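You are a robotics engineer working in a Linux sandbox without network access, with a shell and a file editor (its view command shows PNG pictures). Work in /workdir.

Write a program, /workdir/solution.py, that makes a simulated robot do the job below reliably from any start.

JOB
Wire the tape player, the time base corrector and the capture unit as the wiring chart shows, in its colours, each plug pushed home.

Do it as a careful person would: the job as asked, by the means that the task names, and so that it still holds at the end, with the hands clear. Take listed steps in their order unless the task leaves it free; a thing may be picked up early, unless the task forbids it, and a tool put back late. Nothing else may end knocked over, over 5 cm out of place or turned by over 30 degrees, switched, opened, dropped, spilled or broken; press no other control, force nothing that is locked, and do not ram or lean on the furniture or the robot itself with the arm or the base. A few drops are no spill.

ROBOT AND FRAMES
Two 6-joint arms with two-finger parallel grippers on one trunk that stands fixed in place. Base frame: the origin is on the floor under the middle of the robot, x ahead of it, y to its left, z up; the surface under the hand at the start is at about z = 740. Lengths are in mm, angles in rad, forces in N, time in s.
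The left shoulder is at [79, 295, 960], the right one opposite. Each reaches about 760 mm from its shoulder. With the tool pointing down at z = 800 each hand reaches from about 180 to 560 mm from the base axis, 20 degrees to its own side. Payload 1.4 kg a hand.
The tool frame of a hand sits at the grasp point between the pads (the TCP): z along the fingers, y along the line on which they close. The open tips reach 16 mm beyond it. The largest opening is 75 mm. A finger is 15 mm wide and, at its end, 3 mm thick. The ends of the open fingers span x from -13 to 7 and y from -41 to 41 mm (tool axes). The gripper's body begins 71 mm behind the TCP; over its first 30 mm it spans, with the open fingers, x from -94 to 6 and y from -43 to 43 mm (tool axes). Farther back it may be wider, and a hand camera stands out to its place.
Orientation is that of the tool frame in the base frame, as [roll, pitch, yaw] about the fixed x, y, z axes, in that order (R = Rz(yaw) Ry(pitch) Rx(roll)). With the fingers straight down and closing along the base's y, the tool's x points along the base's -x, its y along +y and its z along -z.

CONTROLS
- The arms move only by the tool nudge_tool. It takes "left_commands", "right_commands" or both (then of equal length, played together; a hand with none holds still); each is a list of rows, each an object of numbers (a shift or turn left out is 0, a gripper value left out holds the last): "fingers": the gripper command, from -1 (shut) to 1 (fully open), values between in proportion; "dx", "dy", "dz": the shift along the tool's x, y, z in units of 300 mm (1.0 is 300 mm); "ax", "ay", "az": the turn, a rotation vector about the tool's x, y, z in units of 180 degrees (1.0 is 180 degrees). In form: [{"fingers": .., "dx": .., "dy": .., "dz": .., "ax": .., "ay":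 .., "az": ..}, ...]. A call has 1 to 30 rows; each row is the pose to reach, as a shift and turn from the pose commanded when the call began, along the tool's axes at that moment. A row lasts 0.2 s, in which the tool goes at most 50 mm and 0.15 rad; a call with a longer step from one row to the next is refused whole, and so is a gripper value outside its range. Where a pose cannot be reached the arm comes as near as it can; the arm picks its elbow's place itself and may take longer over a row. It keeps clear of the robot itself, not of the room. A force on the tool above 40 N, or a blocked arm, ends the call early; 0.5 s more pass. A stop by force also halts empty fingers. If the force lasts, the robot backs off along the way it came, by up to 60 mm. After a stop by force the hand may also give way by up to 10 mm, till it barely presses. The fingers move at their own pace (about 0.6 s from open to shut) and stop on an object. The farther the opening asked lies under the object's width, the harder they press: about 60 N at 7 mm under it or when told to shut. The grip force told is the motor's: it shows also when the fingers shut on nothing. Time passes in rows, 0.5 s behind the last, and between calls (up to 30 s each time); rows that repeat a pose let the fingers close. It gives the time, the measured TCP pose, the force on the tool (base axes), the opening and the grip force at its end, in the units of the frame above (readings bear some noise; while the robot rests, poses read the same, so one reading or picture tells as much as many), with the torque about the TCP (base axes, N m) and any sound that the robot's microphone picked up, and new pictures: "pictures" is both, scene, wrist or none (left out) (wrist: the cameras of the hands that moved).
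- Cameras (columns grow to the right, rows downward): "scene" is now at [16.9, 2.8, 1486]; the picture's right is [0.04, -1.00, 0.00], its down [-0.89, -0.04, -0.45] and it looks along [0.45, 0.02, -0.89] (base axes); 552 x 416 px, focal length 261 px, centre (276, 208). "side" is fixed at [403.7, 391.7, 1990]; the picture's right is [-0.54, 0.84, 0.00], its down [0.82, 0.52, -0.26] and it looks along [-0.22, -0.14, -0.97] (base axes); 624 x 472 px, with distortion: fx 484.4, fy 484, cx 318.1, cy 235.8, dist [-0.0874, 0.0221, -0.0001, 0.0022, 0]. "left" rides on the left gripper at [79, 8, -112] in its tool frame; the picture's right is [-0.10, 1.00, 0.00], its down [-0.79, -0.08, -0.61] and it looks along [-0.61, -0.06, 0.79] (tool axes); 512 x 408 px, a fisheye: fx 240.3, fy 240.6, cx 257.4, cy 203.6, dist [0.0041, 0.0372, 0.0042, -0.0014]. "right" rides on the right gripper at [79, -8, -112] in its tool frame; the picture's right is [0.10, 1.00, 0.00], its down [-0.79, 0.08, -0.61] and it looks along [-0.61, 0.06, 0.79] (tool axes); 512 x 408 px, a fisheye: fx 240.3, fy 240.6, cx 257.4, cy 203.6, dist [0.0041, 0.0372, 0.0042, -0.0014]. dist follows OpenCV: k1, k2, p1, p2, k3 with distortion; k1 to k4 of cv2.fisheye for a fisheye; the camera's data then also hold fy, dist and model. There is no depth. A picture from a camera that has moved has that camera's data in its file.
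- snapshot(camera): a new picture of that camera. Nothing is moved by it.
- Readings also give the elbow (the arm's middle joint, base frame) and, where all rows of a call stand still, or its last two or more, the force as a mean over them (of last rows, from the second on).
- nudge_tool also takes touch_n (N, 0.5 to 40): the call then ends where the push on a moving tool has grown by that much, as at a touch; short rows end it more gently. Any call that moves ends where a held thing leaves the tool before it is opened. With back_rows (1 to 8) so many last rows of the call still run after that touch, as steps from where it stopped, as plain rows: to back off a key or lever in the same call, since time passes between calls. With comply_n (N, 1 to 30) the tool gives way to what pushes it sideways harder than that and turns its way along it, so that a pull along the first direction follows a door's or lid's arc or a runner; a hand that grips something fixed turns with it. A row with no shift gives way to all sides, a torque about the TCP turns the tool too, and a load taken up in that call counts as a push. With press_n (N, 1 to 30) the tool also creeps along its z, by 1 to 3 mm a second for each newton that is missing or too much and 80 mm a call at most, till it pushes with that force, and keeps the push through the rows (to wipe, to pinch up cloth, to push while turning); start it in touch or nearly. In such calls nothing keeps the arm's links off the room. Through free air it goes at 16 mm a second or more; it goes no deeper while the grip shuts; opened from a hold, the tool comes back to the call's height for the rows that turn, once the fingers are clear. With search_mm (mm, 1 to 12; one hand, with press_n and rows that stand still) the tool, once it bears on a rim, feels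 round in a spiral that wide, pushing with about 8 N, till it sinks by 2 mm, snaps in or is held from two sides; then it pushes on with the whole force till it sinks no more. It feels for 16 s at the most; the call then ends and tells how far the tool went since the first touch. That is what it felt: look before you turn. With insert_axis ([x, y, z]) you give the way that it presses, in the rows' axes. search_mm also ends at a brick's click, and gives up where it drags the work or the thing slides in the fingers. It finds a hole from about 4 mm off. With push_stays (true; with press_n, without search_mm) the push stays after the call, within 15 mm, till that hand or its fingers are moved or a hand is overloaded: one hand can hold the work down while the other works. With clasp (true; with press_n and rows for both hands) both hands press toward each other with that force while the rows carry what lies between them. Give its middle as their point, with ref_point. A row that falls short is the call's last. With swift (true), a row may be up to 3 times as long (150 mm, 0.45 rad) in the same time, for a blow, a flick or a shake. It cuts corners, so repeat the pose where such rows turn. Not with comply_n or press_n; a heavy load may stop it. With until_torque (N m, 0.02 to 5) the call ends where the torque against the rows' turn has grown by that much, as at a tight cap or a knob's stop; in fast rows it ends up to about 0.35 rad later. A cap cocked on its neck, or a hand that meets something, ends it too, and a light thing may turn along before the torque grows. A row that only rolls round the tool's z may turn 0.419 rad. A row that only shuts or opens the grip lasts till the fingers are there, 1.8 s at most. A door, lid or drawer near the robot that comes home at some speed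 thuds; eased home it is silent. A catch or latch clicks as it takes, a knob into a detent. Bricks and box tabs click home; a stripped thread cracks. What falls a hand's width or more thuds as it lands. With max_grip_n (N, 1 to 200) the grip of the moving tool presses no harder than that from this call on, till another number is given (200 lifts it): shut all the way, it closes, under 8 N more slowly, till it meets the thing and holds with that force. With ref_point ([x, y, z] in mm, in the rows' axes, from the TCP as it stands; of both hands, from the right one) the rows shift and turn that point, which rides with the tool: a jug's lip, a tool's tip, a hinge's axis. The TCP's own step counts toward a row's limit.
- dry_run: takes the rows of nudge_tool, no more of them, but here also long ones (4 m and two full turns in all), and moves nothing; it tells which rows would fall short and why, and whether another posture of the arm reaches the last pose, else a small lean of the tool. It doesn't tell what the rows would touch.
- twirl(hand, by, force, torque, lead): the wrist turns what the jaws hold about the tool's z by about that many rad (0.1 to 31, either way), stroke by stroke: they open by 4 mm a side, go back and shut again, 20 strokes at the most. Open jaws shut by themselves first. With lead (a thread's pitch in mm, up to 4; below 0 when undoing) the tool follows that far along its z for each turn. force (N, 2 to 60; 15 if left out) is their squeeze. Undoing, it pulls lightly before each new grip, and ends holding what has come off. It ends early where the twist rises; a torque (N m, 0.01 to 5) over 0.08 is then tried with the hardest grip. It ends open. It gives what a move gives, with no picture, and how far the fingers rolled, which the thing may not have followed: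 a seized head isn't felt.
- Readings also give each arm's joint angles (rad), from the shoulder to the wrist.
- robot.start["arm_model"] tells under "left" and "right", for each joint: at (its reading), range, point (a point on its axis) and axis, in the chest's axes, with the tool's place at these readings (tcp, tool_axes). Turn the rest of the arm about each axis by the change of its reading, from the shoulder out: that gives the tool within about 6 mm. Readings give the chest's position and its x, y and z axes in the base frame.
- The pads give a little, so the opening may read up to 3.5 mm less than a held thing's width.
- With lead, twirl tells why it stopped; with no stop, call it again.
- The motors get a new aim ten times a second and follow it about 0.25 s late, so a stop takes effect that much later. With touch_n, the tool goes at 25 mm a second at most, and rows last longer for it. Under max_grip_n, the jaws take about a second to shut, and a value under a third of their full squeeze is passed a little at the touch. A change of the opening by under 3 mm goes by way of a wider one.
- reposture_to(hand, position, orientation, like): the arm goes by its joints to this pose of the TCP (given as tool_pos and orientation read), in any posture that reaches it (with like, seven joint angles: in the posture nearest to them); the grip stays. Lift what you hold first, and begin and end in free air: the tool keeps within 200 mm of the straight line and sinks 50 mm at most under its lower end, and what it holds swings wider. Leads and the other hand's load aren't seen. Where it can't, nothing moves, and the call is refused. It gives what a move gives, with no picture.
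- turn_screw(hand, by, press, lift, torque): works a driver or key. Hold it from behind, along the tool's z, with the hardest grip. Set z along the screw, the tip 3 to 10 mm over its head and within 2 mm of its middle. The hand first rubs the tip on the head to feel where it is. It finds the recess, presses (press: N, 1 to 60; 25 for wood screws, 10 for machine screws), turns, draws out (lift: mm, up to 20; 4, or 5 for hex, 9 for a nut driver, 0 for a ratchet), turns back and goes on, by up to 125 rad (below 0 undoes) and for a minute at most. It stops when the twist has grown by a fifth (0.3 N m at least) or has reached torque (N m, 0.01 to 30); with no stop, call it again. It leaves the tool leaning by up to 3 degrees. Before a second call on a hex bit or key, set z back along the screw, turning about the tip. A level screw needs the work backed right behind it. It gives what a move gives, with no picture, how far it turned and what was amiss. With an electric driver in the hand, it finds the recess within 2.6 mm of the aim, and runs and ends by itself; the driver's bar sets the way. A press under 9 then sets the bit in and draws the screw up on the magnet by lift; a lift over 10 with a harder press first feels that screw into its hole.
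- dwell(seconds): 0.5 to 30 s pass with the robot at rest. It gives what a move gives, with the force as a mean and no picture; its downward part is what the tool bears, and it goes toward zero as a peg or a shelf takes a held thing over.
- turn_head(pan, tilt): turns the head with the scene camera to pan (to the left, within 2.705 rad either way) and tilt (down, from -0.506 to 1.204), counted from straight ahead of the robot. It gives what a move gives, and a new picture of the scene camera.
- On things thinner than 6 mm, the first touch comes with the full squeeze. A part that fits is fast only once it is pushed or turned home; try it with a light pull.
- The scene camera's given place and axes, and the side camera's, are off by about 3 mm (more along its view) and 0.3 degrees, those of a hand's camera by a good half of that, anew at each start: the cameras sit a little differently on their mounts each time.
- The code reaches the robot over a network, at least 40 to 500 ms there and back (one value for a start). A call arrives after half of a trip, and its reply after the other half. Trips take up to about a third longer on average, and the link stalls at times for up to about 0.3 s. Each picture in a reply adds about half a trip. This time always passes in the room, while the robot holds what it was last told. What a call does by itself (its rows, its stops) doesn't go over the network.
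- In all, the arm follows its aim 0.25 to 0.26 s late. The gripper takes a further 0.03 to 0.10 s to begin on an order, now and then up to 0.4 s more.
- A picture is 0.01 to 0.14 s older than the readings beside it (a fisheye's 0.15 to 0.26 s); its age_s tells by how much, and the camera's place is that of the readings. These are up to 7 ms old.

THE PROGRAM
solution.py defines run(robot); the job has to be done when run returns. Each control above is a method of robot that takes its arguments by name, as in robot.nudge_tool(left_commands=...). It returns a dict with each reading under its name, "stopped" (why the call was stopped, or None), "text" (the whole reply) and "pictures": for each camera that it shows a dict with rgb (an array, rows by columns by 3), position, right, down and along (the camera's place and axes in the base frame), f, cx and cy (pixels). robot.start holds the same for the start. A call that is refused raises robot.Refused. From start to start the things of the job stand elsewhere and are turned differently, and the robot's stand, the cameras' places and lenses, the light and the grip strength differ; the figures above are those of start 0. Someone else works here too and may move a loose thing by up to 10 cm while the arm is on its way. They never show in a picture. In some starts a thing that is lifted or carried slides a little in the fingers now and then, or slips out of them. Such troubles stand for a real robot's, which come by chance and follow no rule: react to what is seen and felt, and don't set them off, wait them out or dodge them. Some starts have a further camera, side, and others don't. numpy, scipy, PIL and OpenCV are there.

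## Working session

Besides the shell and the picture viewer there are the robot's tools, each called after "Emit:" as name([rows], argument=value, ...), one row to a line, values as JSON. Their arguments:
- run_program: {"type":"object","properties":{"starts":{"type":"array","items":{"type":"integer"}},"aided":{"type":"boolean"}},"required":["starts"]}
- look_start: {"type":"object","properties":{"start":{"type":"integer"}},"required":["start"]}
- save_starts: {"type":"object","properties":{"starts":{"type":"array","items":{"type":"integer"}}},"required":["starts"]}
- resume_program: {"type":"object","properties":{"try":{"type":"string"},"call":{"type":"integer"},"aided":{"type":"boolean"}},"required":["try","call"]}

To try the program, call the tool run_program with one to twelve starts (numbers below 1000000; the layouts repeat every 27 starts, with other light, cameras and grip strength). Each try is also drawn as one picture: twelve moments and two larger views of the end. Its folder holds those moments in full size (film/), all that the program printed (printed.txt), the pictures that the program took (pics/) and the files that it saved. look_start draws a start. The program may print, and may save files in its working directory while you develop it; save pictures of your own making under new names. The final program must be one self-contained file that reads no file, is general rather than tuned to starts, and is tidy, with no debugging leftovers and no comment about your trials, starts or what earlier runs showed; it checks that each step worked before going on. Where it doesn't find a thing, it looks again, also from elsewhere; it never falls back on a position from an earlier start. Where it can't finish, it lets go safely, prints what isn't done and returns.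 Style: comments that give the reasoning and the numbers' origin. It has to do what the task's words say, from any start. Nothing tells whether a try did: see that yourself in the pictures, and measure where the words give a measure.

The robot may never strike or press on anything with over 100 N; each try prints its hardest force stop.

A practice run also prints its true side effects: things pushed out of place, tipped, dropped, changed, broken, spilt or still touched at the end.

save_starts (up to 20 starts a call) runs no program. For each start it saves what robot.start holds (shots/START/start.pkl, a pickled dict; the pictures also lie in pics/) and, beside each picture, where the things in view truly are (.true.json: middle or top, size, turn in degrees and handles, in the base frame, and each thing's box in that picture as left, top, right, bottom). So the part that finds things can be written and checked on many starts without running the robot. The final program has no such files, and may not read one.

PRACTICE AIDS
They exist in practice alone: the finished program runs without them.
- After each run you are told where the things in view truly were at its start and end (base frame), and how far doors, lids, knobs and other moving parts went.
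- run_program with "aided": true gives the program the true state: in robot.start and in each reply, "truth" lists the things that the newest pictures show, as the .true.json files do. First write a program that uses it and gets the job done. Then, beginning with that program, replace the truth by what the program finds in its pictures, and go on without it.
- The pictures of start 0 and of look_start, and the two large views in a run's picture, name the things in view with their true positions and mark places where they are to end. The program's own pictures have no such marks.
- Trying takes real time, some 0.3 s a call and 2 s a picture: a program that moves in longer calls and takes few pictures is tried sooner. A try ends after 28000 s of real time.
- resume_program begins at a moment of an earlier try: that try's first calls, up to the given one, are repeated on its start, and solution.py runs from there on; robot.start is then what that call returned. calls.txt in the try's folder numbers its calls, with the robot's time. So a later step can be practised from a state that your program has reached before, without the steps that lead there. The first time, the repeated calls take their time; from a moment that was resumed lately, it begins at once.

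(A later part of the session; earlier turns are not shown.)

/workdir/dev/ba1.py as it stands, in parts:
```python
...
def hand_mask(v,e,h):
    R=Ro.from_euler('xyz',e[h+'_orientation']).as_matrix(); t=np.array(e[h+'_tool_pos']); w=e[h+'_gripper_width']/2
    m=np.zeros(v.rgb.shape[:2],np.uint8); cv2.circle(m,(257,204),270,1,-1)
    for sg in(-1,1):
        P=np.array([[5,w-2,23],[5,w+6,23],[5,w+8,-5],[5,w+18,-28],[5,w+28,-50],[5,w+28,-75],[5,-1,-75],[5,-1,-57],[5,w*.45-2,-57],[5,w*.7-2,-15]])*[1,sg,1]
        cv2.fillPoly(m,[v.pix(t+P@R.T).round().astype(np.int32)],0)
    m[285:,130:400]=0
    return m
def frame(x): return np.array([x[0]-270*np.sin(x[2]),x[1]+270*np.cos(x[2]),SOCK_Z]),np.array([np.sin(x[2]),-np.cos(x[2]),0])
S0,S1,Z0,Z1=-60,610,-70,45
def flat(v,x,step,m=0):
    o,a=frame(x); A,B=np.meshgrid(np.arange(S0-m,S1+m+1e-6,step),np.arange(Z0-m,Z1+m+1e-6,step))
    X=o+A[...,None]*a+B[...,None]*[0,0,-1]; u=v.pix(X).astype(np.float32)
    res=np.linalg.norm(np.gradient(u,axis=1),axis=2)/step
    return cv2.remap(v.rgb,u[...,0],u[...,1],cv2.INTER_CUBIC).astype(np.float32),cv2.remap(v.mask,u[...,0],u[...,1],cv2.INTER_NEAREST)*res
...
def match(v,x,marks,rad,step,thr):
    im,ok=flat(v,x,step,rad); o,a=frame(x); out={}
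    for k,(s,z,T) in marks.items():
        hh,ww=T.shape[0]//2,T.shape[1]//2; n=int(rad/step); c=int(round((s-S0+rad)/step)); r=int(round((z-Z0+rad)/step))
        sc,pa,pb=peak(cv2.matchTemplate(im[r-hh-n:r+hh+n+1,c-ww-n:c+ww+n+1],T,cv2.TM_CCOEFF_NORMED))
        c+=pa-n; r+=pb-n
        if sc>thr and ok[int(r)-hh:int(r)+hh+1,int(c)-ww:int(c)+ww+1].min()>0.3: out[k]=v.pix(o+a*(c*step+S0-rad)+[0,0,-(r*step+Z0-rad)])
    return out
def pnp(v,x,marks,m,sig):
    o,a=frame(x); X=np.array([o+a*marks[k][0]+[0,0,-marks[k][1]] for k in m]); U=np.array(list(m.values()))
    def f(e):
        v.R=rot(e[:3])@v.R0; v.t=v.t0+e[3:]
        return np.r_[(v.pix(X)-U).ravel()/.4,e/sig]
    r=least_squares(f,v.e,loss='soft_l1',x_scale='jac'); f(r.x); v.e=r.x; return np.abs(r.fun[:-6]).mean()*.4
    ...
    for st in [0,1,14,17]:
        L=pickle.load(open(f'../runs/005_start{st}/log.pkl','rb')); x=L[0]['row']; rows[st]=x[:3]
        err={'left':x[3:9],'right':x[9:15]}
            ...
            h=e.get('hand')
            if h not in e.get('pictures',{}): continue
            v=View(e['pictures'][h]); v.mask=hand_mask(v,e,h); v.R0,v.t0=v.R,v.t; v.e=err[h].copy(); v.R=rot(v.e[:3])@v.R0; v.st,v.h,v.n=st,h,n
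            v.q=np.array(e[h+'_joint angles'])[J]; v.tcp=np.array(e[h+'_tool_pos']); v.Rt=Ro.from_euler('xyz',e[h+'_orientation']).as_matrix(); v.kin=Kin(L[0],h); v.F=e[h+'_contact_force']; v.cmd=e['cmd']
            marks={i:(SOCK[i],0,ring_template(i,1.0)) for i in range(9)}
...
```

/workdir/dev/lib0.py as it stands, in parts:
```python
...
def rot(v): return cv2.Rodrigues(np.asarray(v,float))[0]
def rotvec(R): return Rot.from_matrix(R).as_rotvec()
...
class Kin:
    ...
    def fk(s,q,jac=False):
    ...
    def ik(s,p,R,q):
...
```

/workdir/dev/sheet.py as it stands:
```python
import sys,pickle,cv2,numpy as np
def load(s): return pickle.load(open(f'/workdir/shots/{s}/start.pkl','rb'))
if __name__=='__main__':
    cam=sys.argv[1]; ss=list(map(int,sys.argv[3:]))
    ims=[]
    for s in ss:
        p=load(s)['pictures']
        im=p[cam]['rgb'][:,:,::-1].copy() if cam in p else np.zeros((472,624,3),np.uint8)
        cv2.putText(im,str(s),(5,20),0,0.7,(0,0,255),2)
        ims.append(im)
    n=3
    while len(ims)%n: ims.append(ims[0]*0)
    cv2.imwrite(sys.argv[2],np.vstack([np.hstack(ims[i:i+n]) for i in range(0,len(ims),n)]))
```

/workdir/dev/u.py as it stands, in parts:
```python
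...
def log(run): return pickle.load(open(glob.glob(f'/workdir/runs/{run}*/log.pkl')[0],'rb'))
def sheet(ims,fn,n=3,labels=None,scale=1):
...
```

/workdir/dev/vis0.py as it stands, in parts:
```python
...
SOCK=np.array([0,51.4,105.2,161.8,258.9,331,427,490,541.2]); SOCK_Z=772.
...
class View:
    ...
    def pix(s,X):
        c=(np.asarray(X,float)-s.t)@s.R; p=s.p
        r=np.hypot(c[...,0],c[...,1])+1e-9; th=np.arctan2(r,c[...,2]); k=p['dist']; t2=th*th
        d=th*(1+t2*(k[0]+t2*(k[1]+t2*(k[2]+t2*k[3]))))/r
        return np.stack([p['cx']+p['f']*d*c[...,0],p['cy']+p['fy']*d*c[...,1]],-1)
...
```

View /workdir/dev/v/a.png

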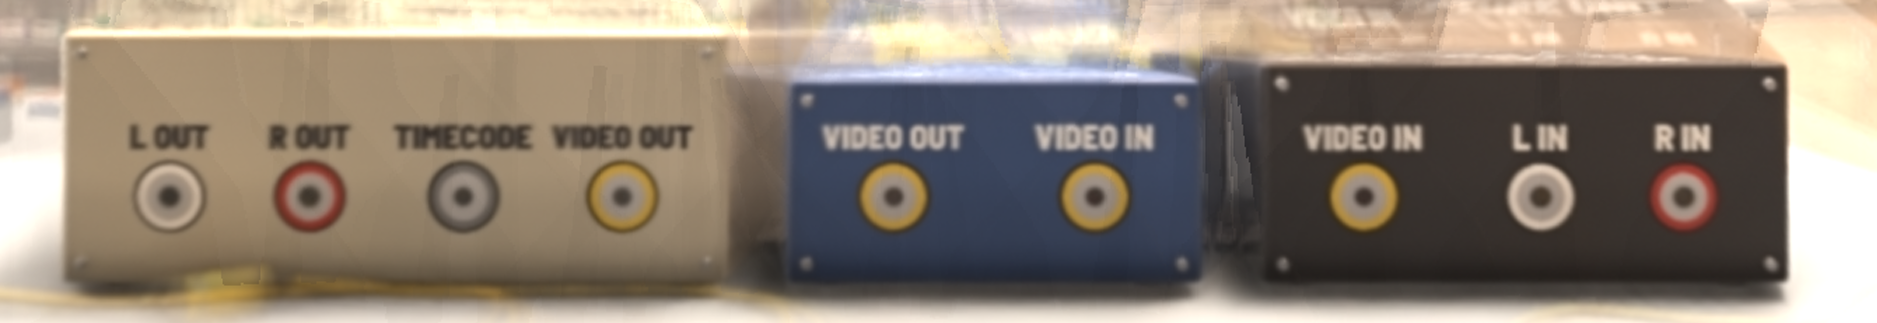

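```bash
cd /workdir/dev; cat > ba2.py <<'E'
from ba1 import *
import ba1
V0,rows=pickle.load(open('ba1.pkl','rb'))
def texture(V,step):
    F=[flat(v,rows[v.st],step) for v in V]
    W=np.array([np.where(k>.5,k**4,0) for _,k in F])[...,None]; I=np.array([f for f,k in F])
    return ((I*W).sum(0)/(W.sum(0)+1e-6)).astype(np.float32)
V=[]
for st in [0,1,14,17]:
    L=pickle.load(open(f'../runs/005_start{st}/log.pkl','rb')); x=L[0]['row']
    err={'left':x[3:9],'right':x[9:15]}
    for n,e in enumerate(L):
        h=e.get('hand')
        if h not in e.get('pictures',{}): continue
        v=View(e['pictures'][h]); v.mask=hand_mask(v,e,h); v.R0,v.t0=v.R,v.t; v.e=err[h].copy(); v.R=rot(v.e[:3])@v.R0; v.st,v.h,v.n=st,h,n
        v.q=np.array(e[h+'_joint angles'])[J]; v.tcp=np.array(e[h+'_tool_pos']); v.Rt=Ro.from_euler('xyz',e[h+'_orientation']).as_matrix(); v.kin=Kin(L[0],h); v.F=e[h+'_contact_force']; v.cmd=e['cmd']
        V.append(v)
boxes={('ring',i):(SOCK[i],0,14,14) for i in range(9)}
for i in range(9):
    if i in(2,3,4,5,6):
        for sg in(-1,1): boxes['lab',i,sg]=(SOCK[i]+sg*13,-21,13,7)
    else: boxes['lab',i,0]=(SOCK[i],-21,17,7)
for n,(a,b) in enumerate([(82,52),(81,261),(707,52),(706,259),(807,100),(806,263),(1181,100),(1182,263),(1281,83),(1283,264),(1769,83),(1770,264)]): boxes['scr',n]=(a/2.8-60,b/2.8-70,4,4)
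boxes={k:(round(s),round(z),a,b) for k,(s,z,a,b) in boxes.items()}
def marks_of(T,step,big=False):
    g=lambda s,z,a,b:T[int((z-b-Z0)/step):int((z+b-Z0)/step)+1,int((s-a-S0)/step):int((s+a-S0)/step)+1].copy()
    return {k:(b[0],b[1],g(*b)) for k,b in boxes.items() if not(big and k[0]=='scr')}
T1=texture(V0,1.); Th=texture(V0,.5); sig=np.array([.06]*3+[8]*3)
good=[]
for v in V:
    try:
        for rad in(24,24,5):
            M=marks_of(T1,1.,True); m=match(v,rows[v.st],M,rad,1.,.8); r=pnp(v,rows[v.st],M,m,sig)
        M=marks_of(Th,.5)
        for rad in(4,2):
            v.m=match(v,rows[v.st],M,rad,.5,.75); r=pnp(v,rows[v.st],M,v.m,sig)
        if len(v.m)>=7 and r<.5: good.append(v)
        else: print('drop',v.st,v.n,len(v.m),r)
    except Exception as ex: print('fail',v.st,v.n)
V=good; K=list(boxes); sts=list(rows); print(len(V))
def f(x):
    r=[]; P=x[:3*len(K)].reshape(-1,3); RW=x[3*len(K):3*len(K)+12].reshape(-1,3); E=x[3*len(K)+12:].reshape(-1,6)
    for v,e in zip(V,E):
        o,a=frame(RW[sts.index(v.st)]); v.R=rot(e[:3])@v.R0; v.t=v.t0+e[3:]; v.e=e
        p=P[[K.index(k) for k in v.m]]; X=o+p[:,:1]*a+p[:,1:2]*[0,0,-1]+p[:,2:]*np.cross([0,0,1],a)
        w=np.array([[.5 if k[0]=='scr' else .2] for k in v.m])
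        r+=[((v.pix(X)-list(v.m.values()))/w).ravel(),e/sig]
    return np.r_[np.concatenate(r),P[0,[0,2]]*10,P[8,2]*10,(P[0,1]-P[8,1])*10]
x0=np.r_[np.ravel([[b[0],b[1],0] for b in boxes.values()]),np.ravel([rows[s] for s in sts]),np.ravel([v.e for v in V])]
n=len(f(x0)); Sp=lil_matrix((n,len(x0))); i=0
for j,v in enumerate(V):
    c=3*len(K)+12+6*j; Sp[i:i+2*len(v.m)+6,c:c+6]=1; c=3*len(K)+3*sts.index(v.st); Sp[i:i+2*len(v.m),c:c+3]=1
    for k in v.m: Sp[i:i+2,3*K.index(k):3*K.index(k)+3]=1; i+=2
    i+=6
Sp[i:,:3]=1; Sp[i:,24:27]=1
from scipy.optimize._numdiff import approx_derivative
x=x0
for it in range(12):
    r=f(x); Jm=approx_derivative(f,x,method='2-point',abs_step=1e-5,sparsity=Sp.tocsr()).toarray(); w=1/np.sqrt(1+(r/1.5)**2)
    x=x-np.linalg.solve((Jm.T*w)@Jm,(Jm.T*w)@r)
r=f(x); print(np.median(np.abs(r)))
P=x[:3*len(K)].reshape(-1,3)
for k,p in zip(K,P): print(k,p,p[:2]-boxes[k][:2]) if k[0]!='lab' or k[2]>=0 else 0
rows=dict(zip(sts,x[3*len(K):3*len(K)+12].reshape(-1,3))); print(rows)
for v in V:
    if v.st in (1,): print(v.st,v.h,v.n,len(v.m),np.degrees(v.q).round(0),np.degrees(v.e[:3]),v.e[3:],v.t+rot(v.e[:3])@(v.tcp-v.t0)-v.tcp)
pickle.dump((V,rows,dict(zip(K,P))),open('ba2.pkl','wb'))
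E
python3 ba2.py
```

```text
drop 0 11 2 0.04482456817333258
drop 0 13 6 0.06310278053117932
drop 0 22 5 0.09351759027380667
drop 1 13 3 0.016289478732247176
drop 1 17 5 0.06384950180070632
drop 1 27 5 0.1140807995333944
drop 14 13 5 0.10834525651174687
drop 14 27 5 0.06098662931926527
drop 14 31 6 0.06191797503850202
drop 17 11 2 0.029588993280867726
drop 17 13 6 0.04473861236359274
drop 17 21 5 0.09473119235091901
87
0.15495886086880437
('ring', 0) [ 0.   -5.09  0.  ] [ 0.   -5.09]
('ring', 1) [50.74 -5.08  0.03] [-0.26 -5.08]
('ring', 2) [104.58  -5.08   0.04] [-0.42 -5.08]
('ring', 3) [161.5   -5.08   0.03] [-0.5  -5.08]
('ring', 4) [258.11  -5.06   0.09] [-0.89 -5.06]
('ring', 5) [329.86  -5.05   0.07] [-1.14 -5.05]
('ring', 6) [425.26  -5.04   0.08] [-1.74 -5.04]
('ring', 7) [487.85  -5.04   0.07] [-2.15 -5.04]
('ring', 8) [538.46  -5.09  -0.  ] [-2.54 -5.09]
('lab', 0, 0) [ -0.12 -25.89   0.11] [-0.12 -4.89]
('lab', 1, 0) [ 50.51 -25.93   0.05] [-0.49 -4.93]
('lab', 2, 1) [117.5  -25.92   0.06] [-0.5  -4.92]
('lab', 3, 1) [174.42 -25.91   0.05] [-0.58 -4.91]
('lab', 4, 1) [271.04 -25.89   0.06] [-0.96 -4.89]
('lab', 5, 1) [342.77 -25.86   0.1 ] [-1.23 -4.86]
('lab', 6, 1) [438.27 -25.82   0.06] [-1.73 -4.82]
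('lab', 7, 0) [487.96 -25.84   0.04] [-2.04 -4.84]
('lab', 8, 0) [538.63 -25.82   0.08] [-2.37 -4.82]
('scr', 0) [-31.12 -55.73  -0.13] [-0.12 -4.73]
('scr', 1) [-30.55  17.77   0.08] [ 0.45 -5.23]
('scr', 2) [191.84 -55.57   0.56] [-1.16 -4.57]
('scr', 3) [191.44  17.13   0.19] [-0.56 -4.87]
('scr', 4) [227.16 -38.86   0.15] [-0.84 -4.86]
('scr', 5) [227.34  18.78  -0.09] [-0.66 -5.22]
('scr', 6) [360.89 -38.89   0.11] [-1.11 -4.89]
('scr', 7) [360.56  18.64   0.01] [-1.44 -5.36]
('scr', 8) [396.69 -44.68   0.15] [-1.31 -4.68]
('scr', 9) [396.21  18.6   -0.1 ] [-1.79 -5.4 ]
('scr', 10) [569.54 -44.73   0.13] [-2.46 -4.73]
('scr', 11) [569.3   18.89   0.38] [-2.7  -5.11]
{0: array([437.5 ,  50.55,   0.03]), 1: array([536.47,   1.52,  -0.02]), 14: array([485.04, -49.89,  -0.03]), 17: array([ 430.65, -103.3 ,    0.02])}
1 left 3 29 [ 38.  -1. 123.  31. 109.  33.] [-1.52 -3.33  0.93] [-1.68  1.29  1.99] [1.24 2.13 9.71]
1 right 4 26 [ 38.  -1. 123.  31. 109.  33.] [-0.82  1.23 -0.27] [1.08 3.54 1.96] [-0.02  2.19 -0.88]
1 left 6 18 [ 11.  27. 124.  -5.  97.   9.] [-0.24 -3.28  1.05] [ 1.19 -0.97  3.27] [ 3.85  1.22 10.73]
1 left 7 24 [ 28.  33. 112.   1. 104.  22.] [-1.2  -3.35  1.04] [-1.81 -0.83  2.53] [ 0.79  0.7  10.46]
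1 left 8 24 [ 41.  44.  92.  14. 110.  33.] [-1.61 -3.28  0.98] [-4.67 -1.29  1.68] [-2.11 -0.2   9.53]
1 left 9 22 [ 47.  56.  68.  28. 113.  40.] [-1.83 -3.06  0.92] [-6.87 -1.76  1.49] [-4.48 -0.96  8.88]
1 left 10 28 [ 47.  37.  87.  34. 112.  40.] [-1.57 -3.43  0.58] [-6.6  -2.33 -0.  ] [-3.41 -2.45  7.89]
1 left 11 27 [31. 43. 59. 68. 96. 30.] [-0.04 -3.88  0.83] [-4.77 -2.28 -1.91] [ 1.42 -0.85  5.11]
1 left 12 19 [ 23.  17. 113.  27.  92.   2.] [-0.22 -3.16  1.1 ] [-1.94 -0.48  1.97] [2.72 1.36 8.16]
1 left 14 12 [ 13.  17. 114.  35. 111.  59.] [ 0.34 -3.84  0.65] [2.48 1.44 2.27] [5.91 2.83 8.62]
1 left 15 10 [ 31.  33. 100.  48. 118.  94.] [-0.34 -5.12  0.39] [-0.29 -1.64 -0.26] [ 4.16 -1.53  4.91]
1 left 16 15 [ 36.  40.  79.  54. 111.  76.] [-0.59 -4.28  0.84] [-2.27 -1.47  0.74] [ 2.07 -0.79  7.27]
1 left 18 20 [ 21.  30. 119.  -3.  99.  14.] [-0.84 -3.32  0.69] [-1.5  -1.52  2.85] [ 1.12 -0.56 10.58]
1 right 20 20 [ 12.  26. 124.  -5.  96.  10.] [ 0.11  1.11 -0.14] [-1.69  1.83  3.4 ] [-2.6   1.62  0.9 ]
1 right 21 21 [ 29.  33. 112.   2. 106.  25.] [-0.55  1.14 -0.16] [ 1.46 -0.91  2.36] [ 0.56 -1.72 -0.28]
1 right 22 25 [ 41.  45.  89.  17. 112.  36.] [-1.08  1.54 -0.23] [ 5.44 -2.96  2.31] [ 4.18 -4.39 -1.3 ]
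1 right 23 20 [ 47.  58.  63.  32. 114.  42.] [-1.38  1.36 -0.3 ] [ 8.13 -3.71  0.53] [ 7.02 -5.54 -2.73]
1 right 24 29 [ 47.  38.  84.  36. 113.  43.] [-1.44  1.24 -0.19] [ 4.7   0.52 -0.15] [ 3.48 -1.32 -2.95]
1 right 25 26 [31. 43. 59. 68. 97. 33.] [-0.4   1.19 -0.64] [4.49 1.77 3.43] [ 2.53 -0.02  1.34]
1 right 26 18 [ 25.  17. 114.  27.  94.   6.] [-0.33  0.75 -0.33] [-1.42  4.14  0.74] [-2.15  3.09 -0.93]
1 right 28 12 [ 14.  16. 116.  36. 111.  63.] [ 0.55  1.23 -0.42] [-0.79  2.92  3.79] [-2.96  3.02  1.2 ]
1 right 29 10 [ 32.  34. 100.  50. 119.  99.] [ 0.05  1.35 -0.81] [3.77 1.79 2.56] [0.76 1.03 1.11]
1 right 30 14 [ 37.  41.  78.  55. 111.  79.] [-0.58  1.15 -0.85] [ 6.28 -0.85  1.17] [ 3.68 -2.96  0.09]
1 right 31 7 [ 24.  28. 121.  -0.  83. -11.] [-0.35  0.17 -0.29] [-1.01  1.75 -1.26] [-0.76  0.94 -2.05]
1 right 32 20 [ 22.  29. 120.  -3. 101.  18.] [-0.26  1.45  0.23] [-0.78  2.17  3.95] [-2.03  2.47  0.64]
```

```bash
cd /workdir/dev; cat > em.py <<'E'
from ba1 import *
V,rows,P=pickle.load(open('ba2.pkl','rb')); sts=list(rows)
arms=[(s,h) for s in sts for h in('left','right')]
for v in V:
    p,R,Jm,Pt=v.kin.fk(v.q,True); v.A=Jm[3:].T; v.Pt=Pt
    g=p+R@[-42,0,-100]
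    ms=[(1,1.5,(Pt[1]+Pt[2])/2),(2,1.,(Pt[2]+Pt[3])/2),(3,.5,Pt[4]),(4,.4,Pt[5]),(5,.8,g)]
    v.tau=np.array([sum(m*v.A[j]@np.cross((c-Pt[j])/1000,[0,0,-9.81]) for k,m,c in ms if k>=j) for j in range(6)])
    v.lag=v.kin.ik(*v.cmd,v.q)[0]-v.q
    # per-view pose information from the pixels
    o,a=frame(rows[v.st]); p_=np.array([P[k] for k in v.m]); X=o+p_[:,:1]*a+p_[:,1:2]*[0,0,-1]+p_[:,2:]*np.cross([0,0,1],a)
    w=np.array([[.5 if k[0]=='scr' else .2] for k in v.m])
    def f(e):
        v.R=rot(e[:3])@v.R0; v.t=v.t0+e[3:]; return ((v.pix(X)-list(v.m.values()))/w).ravel()
    r=least_squares(f,v.e,x_scale='jac',loss='soft_l1'); v.em=r.x; v.Li=np.linalg.cholesky(r.jac.T@r.jac).T
def skew(a): return np.array([[0,-a[2],a[1]],[a[2],0,-a[0]],[-a[1],a[0],0]])
def fit(use,sv,show=False):
    # linear model; unknowns: per start row shift(4), per arm 6 offsets + 6 mount, globals
    ng=19; N=4*len(sts)+12*len(arms)+ng+12*len(arms); H=np.zeros((N,N)); b=np.zeros(N); D=[]
    for v in V:
        Jc=np.vstack([v.A.T,np.cross(v.A,v.t0-v.Pt).T]); M=np.zeros((6,N)); c=4*sts.index(v.st); o=np.r_[rows[v.st][:2],777]
        M[3:,c:c+3]=np.eye(3); M[2,c+3]=1; M[3:,c+3]=np.cross([0,0,1],v.t0-o)
        ia=arms.index((v.st,v.h)); c=4*len(sts)+12*ia; M[:,c:c+6]=Jc; M[:3,c+6:c+9]=v.Rt; M[3:,c+9:c+12]=v.Rt
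        c=4*len(sts)+12*len(arms)
        M[:,c:c+6]=Jc*v.tau; M[:,c+6:c+12]=Jc*np.tanh(v.lag/.005); M[:,c+12:c+18]=Jc*np.tanh(v.tau/.1); M[3:,c+18]=v.t0-o
        c+=ng+12*ia; M[:,c:c+6]=Jc*(v.tau-np.mean([u.tau for u in V],0)); M[:,c+6:c+12]=Jc*np.tanh(v.lag/.005)
        C=np.linalg.inv(v.Li.T@v.Li)+Jc@np.diag(sv**2)@Jc.T+np.diag([.0005]*3+[.2]*3)**2; W=np.linalg.inv(C)
        H+=M.T@W@M; b+=M.T@W@v.em; D.append((M,W,Jc,v))
    pr=np.r_[[10,10,10,.05]*len(sts),use['off']*len(arms),[use['c']]*6,[use['lag']]*6,[use['sg']]*6,.02,([use['ca']]*6+[use['la']]*6)*len(arms)]
    x=np.linalg.solve(H+np.diag(1/pr**2),b)
    chi=sum((v.em-M@x)@W@(v.em-M@x)-np.linalg.slogdet(W)[1] for M,W,Jc,v in D)+np.sum((x/pr)**2)+np.linalg.slogdet(H+np.diag(1/pr**2))[1]+2*np.log(pr).sum()
    if show:
        print(x[:16].reshape(-1,4)); a=x[16:16+96].reshape(-1,12); print(np.c_[np.degrees(a[:,:9]),a[:,9:]]); print(np.degrees(x[112:130]).reshape(3,6),x[130]); print(np.degrees(x[131:]).reshape(-1,12))
        print('resid',np.degrees(np.std([np.diag(sv**2)@Jc.T@W@(v.em-M@x) for M,W,Jc,v in D],0)))
    return chi
base=dict(off=[.02]*3+[.04]*3+[.003]*3+[1.5]*3,c=1e-7,lag=1e-7,sg=1e-7,ca=1e-7,la=1e-7)
for name,u in [('off',{}),('c',dict(c=.01)),('lag',dict(lag=.01)),('sg',dict(sg=.01)),('c+lag',dict(c=.01,lag=.01)),('all',dict(c=.01,lag=.01,sg=.01)),('all+',dict(c=.01,lag=.01,sg=.01,ca=.002,la=.002)),('all+mount',dict(c=.01,lag=.01,sg=.01,off=[.02]*3+[.04]*3+[.03]*3+[4]*3))]:
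    print(name,[round(fit({**base,**u},np.radians(np.array([s]*6)))) for s in (.05,.1,.2,.4)])
fit({**base,**dict(c=.01,lag=.01,sg=.01,ca=.002,la=.002)},np.radians(np.array([.1]*6)),True)
print(np.degrees(np.median(np.abs([v.lag for v in V]),0)),np.std([v.tau for v in V],0),np.mean([v.tau for v in V],0))
for v in V[25:38]: print(np.degrees(v.lag))
E
python3 em.py
```

```text
off [-1214, -1659, -1720, -1481]
c [-1489, -1754, -1736, -1477]
lag [-1826, -1951, -1824, -1496]
sg [-1255, -1674, -1721, -1478]
c+lag [-2021, -2016, -1833, -1491]
all [-2012, -2008, -1829, -1488]
all+ [-1930, -1939, -1783, -1465]
all+mount [-2021, -1991, -1793, -1448]
[[  6.42 -18.95   1.02  -0.01]
 [ -1.39  13.72   5.27   0.01]
 [  7.49  26.05   5.61   0.03]
 [  1.9  -13.99   2.85  -0.01]]
[[-2.8  -0.13 -0.52  3.82 -0.19  1.81  0.23 -0.15 -0.17  1.08  5.63 -0.09]
 [ 1.91 -0.82  0.53 -3.28 -2.29  4.13 -0.19 -0.06  0.08  3.07 -2.02 -2.9 ]
 [ 1.9  -0.56 -0.09 -3.14  1.73  1.96 -0.07 -0.16 -0.05  1.86  1.63 -1.02]
 [-2.04  0.03 -0.21  0.5  -1.01 -1.08  0.03 -0.11 -0.03  0.73  0.8  -0.06]
 [ 3.02 -0.01 -0.42 -3.1  -0.18  0.52 -0.2  -0.07  0.02  3.66 -0.41 -1.59]
 [-2.82  0.37  0.26  3.5   1.25 -2.19  0.11 -0.1  -0.04  0.73  0.67  2.47]
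 [-1.6   0.15  0.28  3.47  1.95  1.65  0.31 -0.27 -0.05  0.37  1.54  1.96]
 [ 0.77  0.02  0.04 -0.93 -1.22  2.97 -0.17 -0.18  0.02  1.45 -0.2  -0.94]]
[[ 0.    0.05  0.09  0.23 -0.57  0.01]
 [-0.23 -0.09 -0.03 -0.05 -0.25 -0.18]
 [ 0.   -0.23 -0.03  0.11  0.    0.1 ]] -0.004989880574666178
[[ 0.   -0.02  0.05  0.07 -0.01 -0.    0.    0.   -0.06 -0.06  0.01  0.08]
 [ 0.    0.05 -0.   -0.01  0.01 -0.   -0.01  0.06 -0.02 -0.06 -0.01 -0.04]
 [ 0.    0.   -0.03  0.01  0.    0.    0.02  0.   -0.02 -0.02  0.04  0.03]
 [ 0.   -0.01  0.03  0.01 -0.    0.   -0.   -0.03  0.01  0.04 -0.02 -0.01]
 [ 0.    0.01 -0.06 -0.04  0.02  0.    0.05  0.    0.02  0.03  0.04  0.04]
 [ 0.    0.01 -0.01 -0.   -0.01  0.   -0.   -0.08  0.04  0.05  0.01 -0.04]
 [ 0.    0.02  0.01 -0.04 -0.01  0.   -0.01 -0.01  0.01  0.01 -0.09 -0.04]
 [ 0.    0.03  0.03  0.   -0.02  0.   -0.05  0.05  0.01  0.01  0.01 -0.03]]
resid [0.08 0.04 0.04 0.03 0.07 0.06]
[0.28 1.39 1.03 1.17 1.11 0.85] [0.   2.32 0.6  0.35 0.1  0.  ] [ 0.    8.94  5.31  0.84 -0.16 -0.  ]
[ 0.14  2.03 -1.81  1.69  1.2   0.7 ]
[-0.46 -1.72  0.92  0.78 -1.38  0.78]
[-0.08  1.74 -1.43  1.18 -1.31 -0.78]
[-0.41 -1.34  0.55 -0.97 -1.28 -0.85]
[ 0.42  1.06 -1.13  0.96  1.01  0.96]
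[ 0.32  1.4  -1.19  1.02  1.52  0.96]
[ 0.43  1.67 -1.1   1.25 -1.22 -0.77]
[-0.57  1.29 -1.12  0.28  1.19  1.  ]
[ 0.23  1.09  0.94 -1.5   1.02  0.82]
[ 0.22  1.55 -0.94  0.95  1.13  0.92]
[ 0.07  1.42 -0.86  0.77  1.06  0.93]
[ 0.05  1.71 -0.98  0.89  1.14  0.86]
[-0.22 -1.87  1.1   1.04 -1.25  0.92]
```

```bash
cd /workdir/dev; cat >> u.py <<'E'
def truth0(st):
    seen={}
    for f in glob.glob(f'/workdir/shots/{st%27}/pics/*.true.json'):
        for t in json.load(open(f))['things']: seen[(t['name'],tuple(t['centre']))]=t
    return list(seen.values())
def plugs0(st):
    out=[]
    for t in truth0(st):
        if 'plug' in t['name']:
            c=np.array(t['centre']); a=np.radians(t['yaw']+90); d=np.array([np.cos(a),np.sin(a),0]); d*=np.sign(d[1]*c[1]); out.append((t['name'].split()[0],c,d))
    return out
E
cat > pg.py <<'E'
from ba1 import *
V,rows,P=pickle.load(open('ba2.pkl','rb'))
ims=[];lab=[]
for col in('yellow','red','white'):
    C=[]
    for v in V:
        for c_,c,d in plugs0(v.st):
            r=c-v.t; n=np.linalg.norm(r); u=v.pix(c)
            if c_==col and len(v.m)>15 and 25<u[1]<160 and np.hypot(*(u-[257,204]))<230: C.append((n*(1+2*abs(r@d)/n),v,c,d))
    C.sort(key=lambda c:c[0])
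    for _,v,c,d in C[:4]:
        r=c-v.t; b=np.cross(r,d); b/=np.linalg.norm(b)
        im=v.flat(c,d,b,(-50,50),(-20,20),.2)
        for s in range(-50,51,10): cv2.line(im,((s+50)*5,0),((s+50)*5,10 if s else 30),(0,255,0))
        ims.append(im); lab.append((v.st,v.n,int(np.linalg.norm(r))))
sheet(ims,'a.png',4,lab)
E
python3 pg.py
```

```text
(no output)
```

View /workdir/dev/v/a.png

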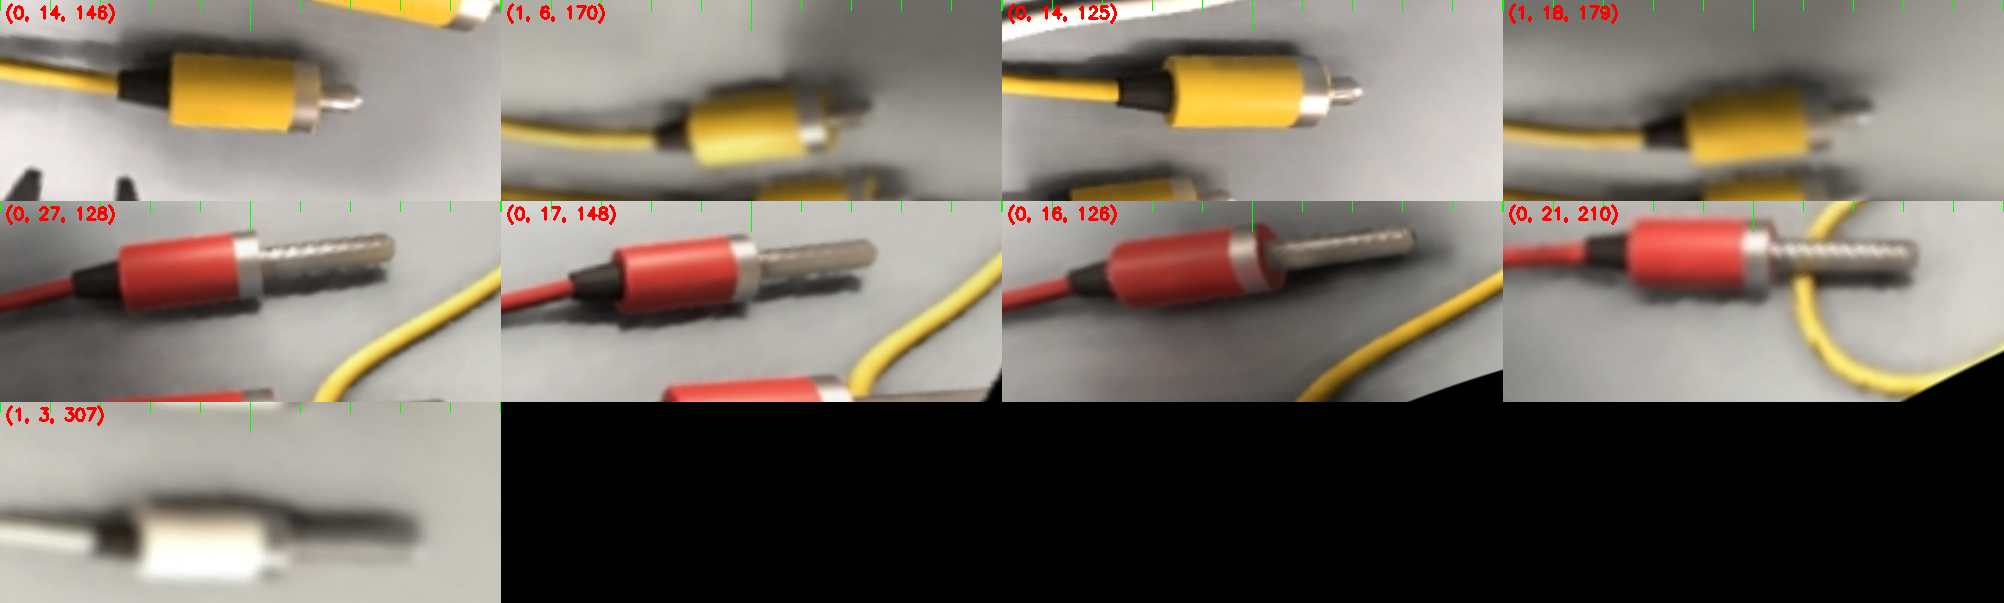

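```bash
cd /workdir/dev; python3 - <<'E'
s=open('em.py').read()
s=s.replace("[10,10,10,.05]*len(sts)","[2,2,2,.005]*len(sts)")
s=s.replace("M[:3,c+6:c+9]=v.Rt;","M[:3,c+6:c+9]=v.Rt; M[3:,c+6:c+9]=np.cross(v.Rt.T,v.t0-v.tcp-v.Rt@use['piv']).T;")
s=s[:s.index('base=dict')]+'''
base=dict(off=[.02]*3+[.04]*3+[.003]*3+[1.5]*3,c=.003,lag=.003,sg=1e-7,ca=1e-7,la=1e-7,piv=np.zeros(3))
if __name__=='__main__':
  for name,u in [('off',{}),('off+tcp rot',dict(off=[.02]*3+[.04]*3+[.04]*3+[1.5]*3)),('small off+tcp rot',dict(off=[.005]*6+[.04]*3+[1.5]*3)),('small off+tcp rot+shift',dict(off=[.005]*6+[.04]*3+[4]*3)),('med off+tcp rot+shift',dict(off=[.01]*6+[.04]*3+[4]*3)),('off+tcp rot+shift',dict(off=[.02]*3+[.03]*3+[.02]*3+[4]*3)),('off+shift',dict(off=[.02]*3+[.04]*3+[.003]*3+[6]*3)),]:
    print(name,[round(fit({**base,**u},np.radians(np.array([s]*6)))) for s in (.05,.1,.2,.4)])
  fit({**base,**dict(off=[.02]*3+[.03]*3+[.02]*3+[4]*3)},np.radians(np.array([.1]*6)),True)
'''
s=s.replace("; print(np.degrees(x[131:]).reshape(-1,12))","")
open('em.py','w').write(s)
E
python3 em.py
```

```text
off [-1715, -1777, -1684, -1416]
off+tcp rot [-1702, -1752, -1649, -1381]
small off+tcp rot [-535, -771, -971, -1028]
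small off+tcp rot+shift [-541, -788, -1002, -1060]
med off+tcp rot+shift [-1450, -1525, -1468, -1265]
off+tcp rot+shift [-1714, -1769, -1675, -1409]
off+shift [-1707, -1773, -1688, -1424]
[[  3.46 -14.27   1.42   0.  ]
 [ -1.12  10.23   2.68   0.  ]
 [  6.51  18.7    5.14   0.01]
 [  1.77  -9.8    3.48  -0.  ]]
[[-2.14 -0.05 -1.13  4.18  0.55  1.23  0.84  0.02 -0.83 -0.94  3.87  2.06]
 [ 1.12 -0.93  0.41 -3.12 -2.35  2.8  -0.28 -0.18  1.33  3.56 -0.81 -4.28]
 [ 1.54 -1.19  0.11 -2.88  1.63  1.29 -0.15 -0.37 -0.74  1.19  1.75 -3.26]
 [-1.79 -0.33 -0.56  0.92 -1.08 -0.76  0.1  -0.25 -0.44 -0.75  1.13 -1.18]
 [ 2.32 -0.78  0.16 -3.03 -0.37  0.48 -0.42 -0.31 -0.21  4.12  0.9  -2.81]
 [-2.17  0.18 -0.31  3.82  1.19 -1.59  0.13 -0.27 -0.89 -0.86  1.11  4.05]
 [-1.32  0.04 -0.08  3.86  1.81  1.12  0.45 -0.71 -0.47 -1.91 -1.18  3.08]
 [ 0.24 -0.35  0.1  -0.68 -1.19  2.08 -0.28 -0.37  0.87  1.74  0.36 -1.43]]
[[ 0.    0.06  0.09  0.29 -0.07  0.  ]
 [-0.21 -0.1  -0.02 -0.04 -0.23 -0.16]
 [ 0.   -0.   -0.    0.   -0.    0.  ]] -0.005614225925635383
resid [0.1  0.06 0.05 0.04 0.08 0.06]
```

```bash
cd /workdir/dev; python3 - <<'E'
s=open('em.py').read()
s=s.replace("c+=ng+12*ia; M[:,c:c+6]=Jc*(v.tau-np.mean([u.tau for u in V],0));","c+=ng+12*ia; M[3:,c:c+3]=np.eye(3); M[:3,c+3:c+6]=np.eye(3); M[3:,c+3:c+6]=np.cross(np.eye(3),v.t0-v.Pt[0]).T;")
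s=s.replace("[use['ca']]*6","use['ca']").replace("ca=1e-7","ca=[1e-7]*6")
s=s[:s.index('  for name,u')]+'''
  for name,u in [('off',{}),('base shift',dict(ca=[15]*3+[1e-7]*3)),('base shift+rot',dict(ca=[15]*3+[.01]*3)),('base shift+tcp rot',dict(ca=[15]*3+[1e-7]*3,off=[.03]*6+[.02]*3+[1.5]*3)),('base shift, .03',dict(ca=[15]*3+[1e-7]*3,off=[.03]*6+[.003]*3+[1.5]*3)),('+la',dict(la=.001,ca=[15]*3+[1e-7]*3,off=[.03]*6+[.003]*3+[1.5]*3)),('+sg',dict(sg=.003,ca=[15]*3+[1e-7]*3,off=[.03]*6+[.003]*3+[1.5]*3))]:
    print(name,[round(fit({**base,**u},np.radians(np.array([s]*6)))) for s in (.02,.05,.1,.2,.4)])
  fit({**base,**dict(ca=[15]*3+[1e-7]*3,off=[.03]*6+[.003]*3+[1.5]*3)},np.radians(np.array([.05]*6)),True)
'''
s=s.replace("x[130])","x[130]); print(x[131:].reshape(-1,12)[:,:3])")
open('em.py','w').write(s)
E
python3 em.py
```

```text
off [-1458, -1715, -1777, -1684, -1416]
base shift [-2034, -2177, -2114, -1891, -1528]
base shift+rot [-2392, -2421, -2251, -1939, -1534]
base shift+tcp rot [-2005, -2141, -2073, -1847, -1487]
base shift, .03 [-2016, -2159, -2096, -1873, -1511]
+la [-2015, -2133, -2075, -1862, -1507]
+sg [-2023, -2156, -2094, -1874, -1511]
[[ 0.19 -0.46  0.13  0.  ]
 [-0.02  0.33  0.16 -0.  ]
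 [ 0.23  0.49  0.19 -0.  ]
 [ 0.14 -0.34  0.19  0.  ]]
[[-1.96 -0.35 -0.64  3.92 -0.3   2.07  0.   -0.13 -0.03  1.02  1.2  -1.47]
 [ 1.21 -0.08 -0.1  -3.32 -2.56  4.17 -0.11 -0.18  0.05  4.23 -0.28 -0.94]
 [ 1.29 -0.83 -0.14 -2.95  1.72  1.88 -0.01 -0.28 -0.04  1.33  1.94 -1.99]
 [-1.6  -0.41 -0.05  0.79 -1.1  -1.07  0.03 -0.22 -0.02  0.18  0.65 -1.19]
 [ 1.18 -0.34 -0.38 -2.94 -0.2   0.35 -0.13 -0.19 -0.01  3.79  0.32 -1.92]
 [-1.43 -0.09  0.41  3.81  1.15 -2.36  0.02 -0.18 -0.03  0.19  0.07  1.32]
 [-0.99  0.09  0.26  3.65  1.59  1.72  0.29 -0.46 -0.02 -0.01 -0.13  1.95]
 [ 0.22 -0.07  0.07 -0.83 -1.38  3.05 -0.05 -0.25  0.02  1.6   0.67 -0.34]]
[[ 0.    0.06  0.08  0.32 -0.05  0.  ]
 [-0.2  -0.09 -0.01 -0.02 -0.2  -0.13]
 [ 0.   -0.   -0.    0.    0.    0.  ]] -0.0060061189829554535
[[  9.72  -7.86  -0.3 ]
 [  1.23 -17.76   7.39]
 [ -3.94   8.62   4.51]
 [  2.67  10.01   4.69]
 [ -2.8   11.79   5.5 ]
 [ 15.66  15.64   5.14]
 [  7.28  -8.34   5.33]
 [  0.87 -10.84   5.52]]
resid [0.05 0.02 0.02 0.01 0.04 0.02]
```

```bash
cd /workdir/dev; cat > em2.py <<'E'
exec(open('em.py').read().replace("print(x[131:].reshape(-1,12)[:,:3])","print(x[131:].reshape(-1,12)[:,:6]*[1,1,1,57.3,57.3,57.3])").replace("__main__","x"))
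for name,u in [('r.005',dict(ca=[12]*3+[.005]*3)),('r.01',dict(ca=[12]*3+[.01]*3)),('r.02',dict(ca=[12]*3+[.02]*3)),('offs',dict(ca=[12]*3+[.01]*3,off=[.02,.007,.007,.05,.03,.04]+[.003]*3+[1.5]*3)),('+tcp',dict(ca=[12]*3+[.01]*3,off=[.02,.007,.007,.05,.03,.04]+[.015]*3+[1.5]*3)),('+la',dict(la=.001,ca=[12]*3+[.01]*3,off=[.02,.007,.007,.05,.03,.04]+[.003]*3+[1.5]*3)),('+sg',dict(sg=.002,ca=[12]*3+[.01]*3,off=[.02,.007,.007,.05,.03,.04]+[.003]*3+[1.5]*3))]:
    print(name,[round(fit({**base,**u},np.radians(np.array([s]*6)))) for s in (.01,.02,.05,.1)])
fit({**base,**dict(ca=[12]*3+[.01]*3,off=[.02,.007,.007,.05,.03,.04]+[.003]*3+[1.5]*3)},np.radians(np.array([.03]*6)),True)
E
python3 em2.py
```

```text
r.005 [-2253, -2349, -2385, -2226]
r.01 [-2306, -2399, -2428, -2257]
r.02 [-2308, -2401, -2429, -2257]
offs [-2330, -2424, -2453, -2282]
+tcp [-2296, -2390, -2419, -2249]
+la [-2343, -2407, -2417, -2257]
+sg [-2352, -2437, -2455, -2281]
[[ 0.31 -0.66 -0.04  0.  ]
 [-0.06  0.48  0.05 -0.  ]
 [ 0.34  0.72 -0.04 -0.  ]
 [ 0.19 -0.52 -0.09  0.  ]]
[[-1.45  0.07 -0.4   3.85 -0.4   2.14 -0.08  0.02 -0.03  1.09  1.6  -1.85]
 [ 0.92 -0.13  0.14 -2.98 -3.06  4.41 -0.14 -0.19  0.03  3.57 -0.46 -3.4 ]
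 [ 1.01 -0.02 -0.07 -2.96  1.74  1.94  0.01 -0.25 -0.03  1.26  2.05 -2.2 ]
 [-1.2   0.1   0.04  1.04 -1.33 -0.92 -0.   -0.18 -0.01 -0.58  0.65 -3.01]
 [ 0.92  0.04 -0.19 -2.79 -0.45  0.5  -0.14 -0.2  -0.01  3.47  0.51 -3.16]
 [-1.04  0.18  0.55  4.18  0.89 -2.1  -0.05 -0.03 -0.01 -0.61 -0.15 -0.88]
 [-0.73  0.52  0.51  3.75  0.99  1.94  0.15 -0.12 -0.01 -0.76  0.02 -0.44]
 [ 0.25  0.32  0.33 -0.86 -1.54  3.22  0.    0.02  0.01  1.53  0.59 -0.86]]
[[ 0.    0.04  0.04  0.33  0.26 -0.  ]
 [-0.19 -0.08 -0.02 -0.03 -0.16 -0.08]
 [ 0.    0.    0.    0.    0.   -0.  ]] -0.0063853630572351635
[[  9.97  -6.91  -1.89  -0.05  -0.55   0.36]
 [  1.09 -16.93   0.6   -0.41  -0.93   0.23]
 [ -4.93   8.34   2.95  -0.16  -0.63  -0.25]
 [  2.73   8.86  -1.22  -0.13  -0.9   -0.3 ]
 [ -3.01  11.28   2.06   0.09  -0.67  -0.23]
 [ 15.31  14.65  -3.55  -0.3   -1.28  -0.26]
 [  7.17  -7.39  -3.1    0.14  -1.66   0.18]
 [ -0.37 -11.22  -0.15  -0.06  -1.24   0.06]]
resid [0.03 0.01 0.01 0.01 0.02 0.01]
```

```bash
cd /workdir/dev; cat > lag.py <<'E'
from u import *
from lib0 import *
for st in [0,1,14,17]:
    L=pickle.load(open(f'../runs/005_start{st}/log.pkl','rb'))
    for h in('left','right'):
        k=Kin(L[0],h); prev=None; D=[]; fe=[]
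        for e in L[1:]:
            if e.get('hand')!=h: continue
            q=np.array(e[h+'_joint angles'])[J]; qc=k.ik(*e['cmd'],q)[0]
            p,R=k.fk(q); fe.append(np.r_[p-e[h+'_tool_pos'],np.degrees(rotvec(R@Ro.from_euler('xyz',e[h+'_orientation']).as_matrix().T))])
            if prev is not None:
                p1,R1=e['cmd']; p0,R0=prev; qb=k.ik(p1+(p0-p1)*.3,R1@rot(rotvec(R1.T@R0)*.3),qc)[0]
                _,_,Jm,Pt=k.fk(q,True); A=Jm[3:].T; g=p+R@[-42,0,-100]
                ms=[(1,1.5,(Pt[1]+Pt[2])/2),(2,1.,(Pt[2]+Pt[3])/2),(3,.5,Pt[4]),(4,.4,Pt[5]),(5,.8,g)]
                tau=np.array([sum(m*A[j]@np.cross((c-Pt[j])/1000,[0,0,-9.81]) for kk,m,c in ms if kk>=j) for j in range(6)])
                D.append((qc-q,qc-qb,tau))
            prev=e['cmd']
        D=np.array(D); out=''
        for j in range(6):
            m=np.abs(D[:,1,j])>np.radians(1.2); a=np.degrees(D[m,0,j]); s=D[m,1,j]>0
            out+=' | %5.2f~%.2f %5.2f~%.2f'%(a[s].mean(),a[s].std(),a[~s].mean(),a[~s].std())
        print(st,h[0],out, np.std(fe,0)[[0,3]],np.abs(fe).max(0)[:3])
        if st==1 and h=='left': print(np.c_[np.degrees(D[:,0,:4]),np.degrees(D[:,1,:4]),D[:,2,1:4]])
E
python3 lag.py 2>&1 | grep -v -i warn
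```

```text
0 l  |  0.15~0.14 -0.47~0.21 |  1.51~0.30 -1.45~0.06 |  0.57~0.34 -1.39~0.24 |  1.35~0.24 -1.32~0.14 |  0.96~0.16 -1.06~0.14 |  0.94~0.14 -1.15~0.29 [0.3  0.04] [0.58 0.71 0.62]
0 r  |  0.29~0.18 -0.27~0.29 |  0.93~0.47 -1.59~0.14 |  1.08~0.19 -0.78~0.57 |  0.97~0.26 -1.24~0.23 |  0.99~0.24 -0.92~0.16 |  0.91~0.25 -0.88~0.23 [0.3  0.05] [0.69 0.72 0.77]
1 l  |  0.26~0.14 -0.32~0.11 |  1.43~0.32 -1.44~0.21 |  0.69~0.14 -1.28~0.23 |  1.18~0.39 -0.98~0.10 |  1.25~0.16 -1.25~0.07 |  0.88~0.12 -0.90~0.14 [0.23 0.03] [0.7  0.78 0.53]
[[  0.22   0.93   0.62  -1.13  11.11   3.82   4.38 -14.4    5.98   6.19   1.02]
 [ -0.33   1.05  -1.15  -0.97  -6.99  10.86  -4.67  -7.59   9.     4.89   1.19]
 [  0.26   1.36  -1.33   1.53   4.81   2.49  -4.65   3.16  10.16   5.25   1.19]
 [  0.02   1.68  -1.53   1.67   3.34   3.84  -7.37   4.62  11.92   5.72   1.09]
 [  0.14   2.03  -1.81   1.69   1.92   4.27  -8.38   4.88  13.52   6.13   1.02]
 [ -0.46  -1.72   0.92   0.78  -0.38  -6.42   4.97   2.54  11.32   5.99   0.87]
 [ -0.08   1.74  -1.43   1.18  -4.49   5.17 -12.34  11.83  12.03   5.95   0.51]
 [ -0.41  -1.34   0.55  -0.97  -3.03  -6.84  13.33 -11.2    8.4    5.8    0.91]
 [ -0.34   1.51  -1.38   1.32  -5.31   2.43  -3.8    5.31   8.59   5.76   0.71]
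 [  0.42   1.06  -1.13   0.96   2.89   2.54  -2.46   7.83   8.09   5.4    0.6 ]
 [  0.32   1.4   -1.19   1.02   4.71   5.8   -6.06   5.28   9.79   4.86   0.15]
 [  0.43   1.67  -1.1    1.25   1.55   3.1   -7.68   2.53  11.44   5.65   0.41]
 [ -0.39  -1.77   0.67  -0.86  -6.08  -0.82   6.67  -8.82   9.29   5.03   1.14]
 [ -0.57   1.29  -1.12   0.28  -0.78   1.8   -1.97   1.39   9.46   5.06   1.2 ]
 [ -0.37  -1.24  -0.96   1.26  -9.33  -2.33 -10.64  23.46   6.24   5.59   0.15]]
1 r  |  0.25~0.17 -0.38~0.17 |  1.31~0.29 -1.68~0.28 |  1.01~0.05 -1.16~0.26 |  1.02~0.27 -1.36~0.11 |  1.16~0.11 -1.29~0.11 |  0.79~0.12 -0.97~0.14 [0.24 0.05] [0.51 0.51 0.74]
14 l  |  0.30~0.25 -0.48~0.25 |  1.20~0.34 -1.76~0.06 |  1.06~0.21 -1.06~0.23 |  0.96~0.24 -1.46~0.25 |  0.79~0.11 -0.83~0.17 |  0.78~0.11 -0.88~0.10 [0.26 0.06] [0.58 0.65 0.41]
14 r  |  0.38~0.17 -0.42~0.14 |  1.24~0.43 -1.68~0.25 |  0.61~0.26 -1.36~0.31 |  1.28~0.29 -0.93~0.21 |  1.12~0.10 -1.16~0.13 |  0.85~0.07 -0.95~0.17 [0.38 0.05] [0.65 0.65 0.69]
17 l  |  0.16~0.13 -0.33~0.15 |  1.42~0.50 -1.90~0.25 |  0.79~0.18 -1.45~0.43 |  1.63~0.34 -1.58~0.10 |  1.22~0.12 -1.16~0.08 |  0.88~0.15 -0.84~0.16 [0.24 0.03] [0.66 0.47 0.43]
17 r  |  0.17~0.10 -0.25~0.18 |  1.12~0.22 -1.32~0.00 |  0.87~0.10 -1.06~0.32 |  1.08~0.66 -1.76~0.30 |  1.14~0.14 -1.13~0.07 |  0.83~0.16 -1.21~0.22 [0.25 0.04] [0.58 0.45 0.64]
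```

```bash
cd /workdir/dev; python3 -c "
from u import *
from sheet import load
ims=[];lab=[]
for s in range(27):
    im=load(s)['pictures']['left']['rgb']
    T=[t for t in json.load(open(f'../shots/{s}/pics/000_left.true.json'))['things'] if t['name']=='white plug' and 'box' in t]
    if not T: continue
    B=np.array([t['box'] for t in T]); c=((B[:,:2]+B[:,2:])/2).mean(0)
    ims.append(cv2.getRectSubPix(im,(110,90),(float(c[0])-5,float(c[1])+12))); lab.append(s)
sheet(ims,'a.png',7,lab,2.5)
"
```

```text
(no output)
```

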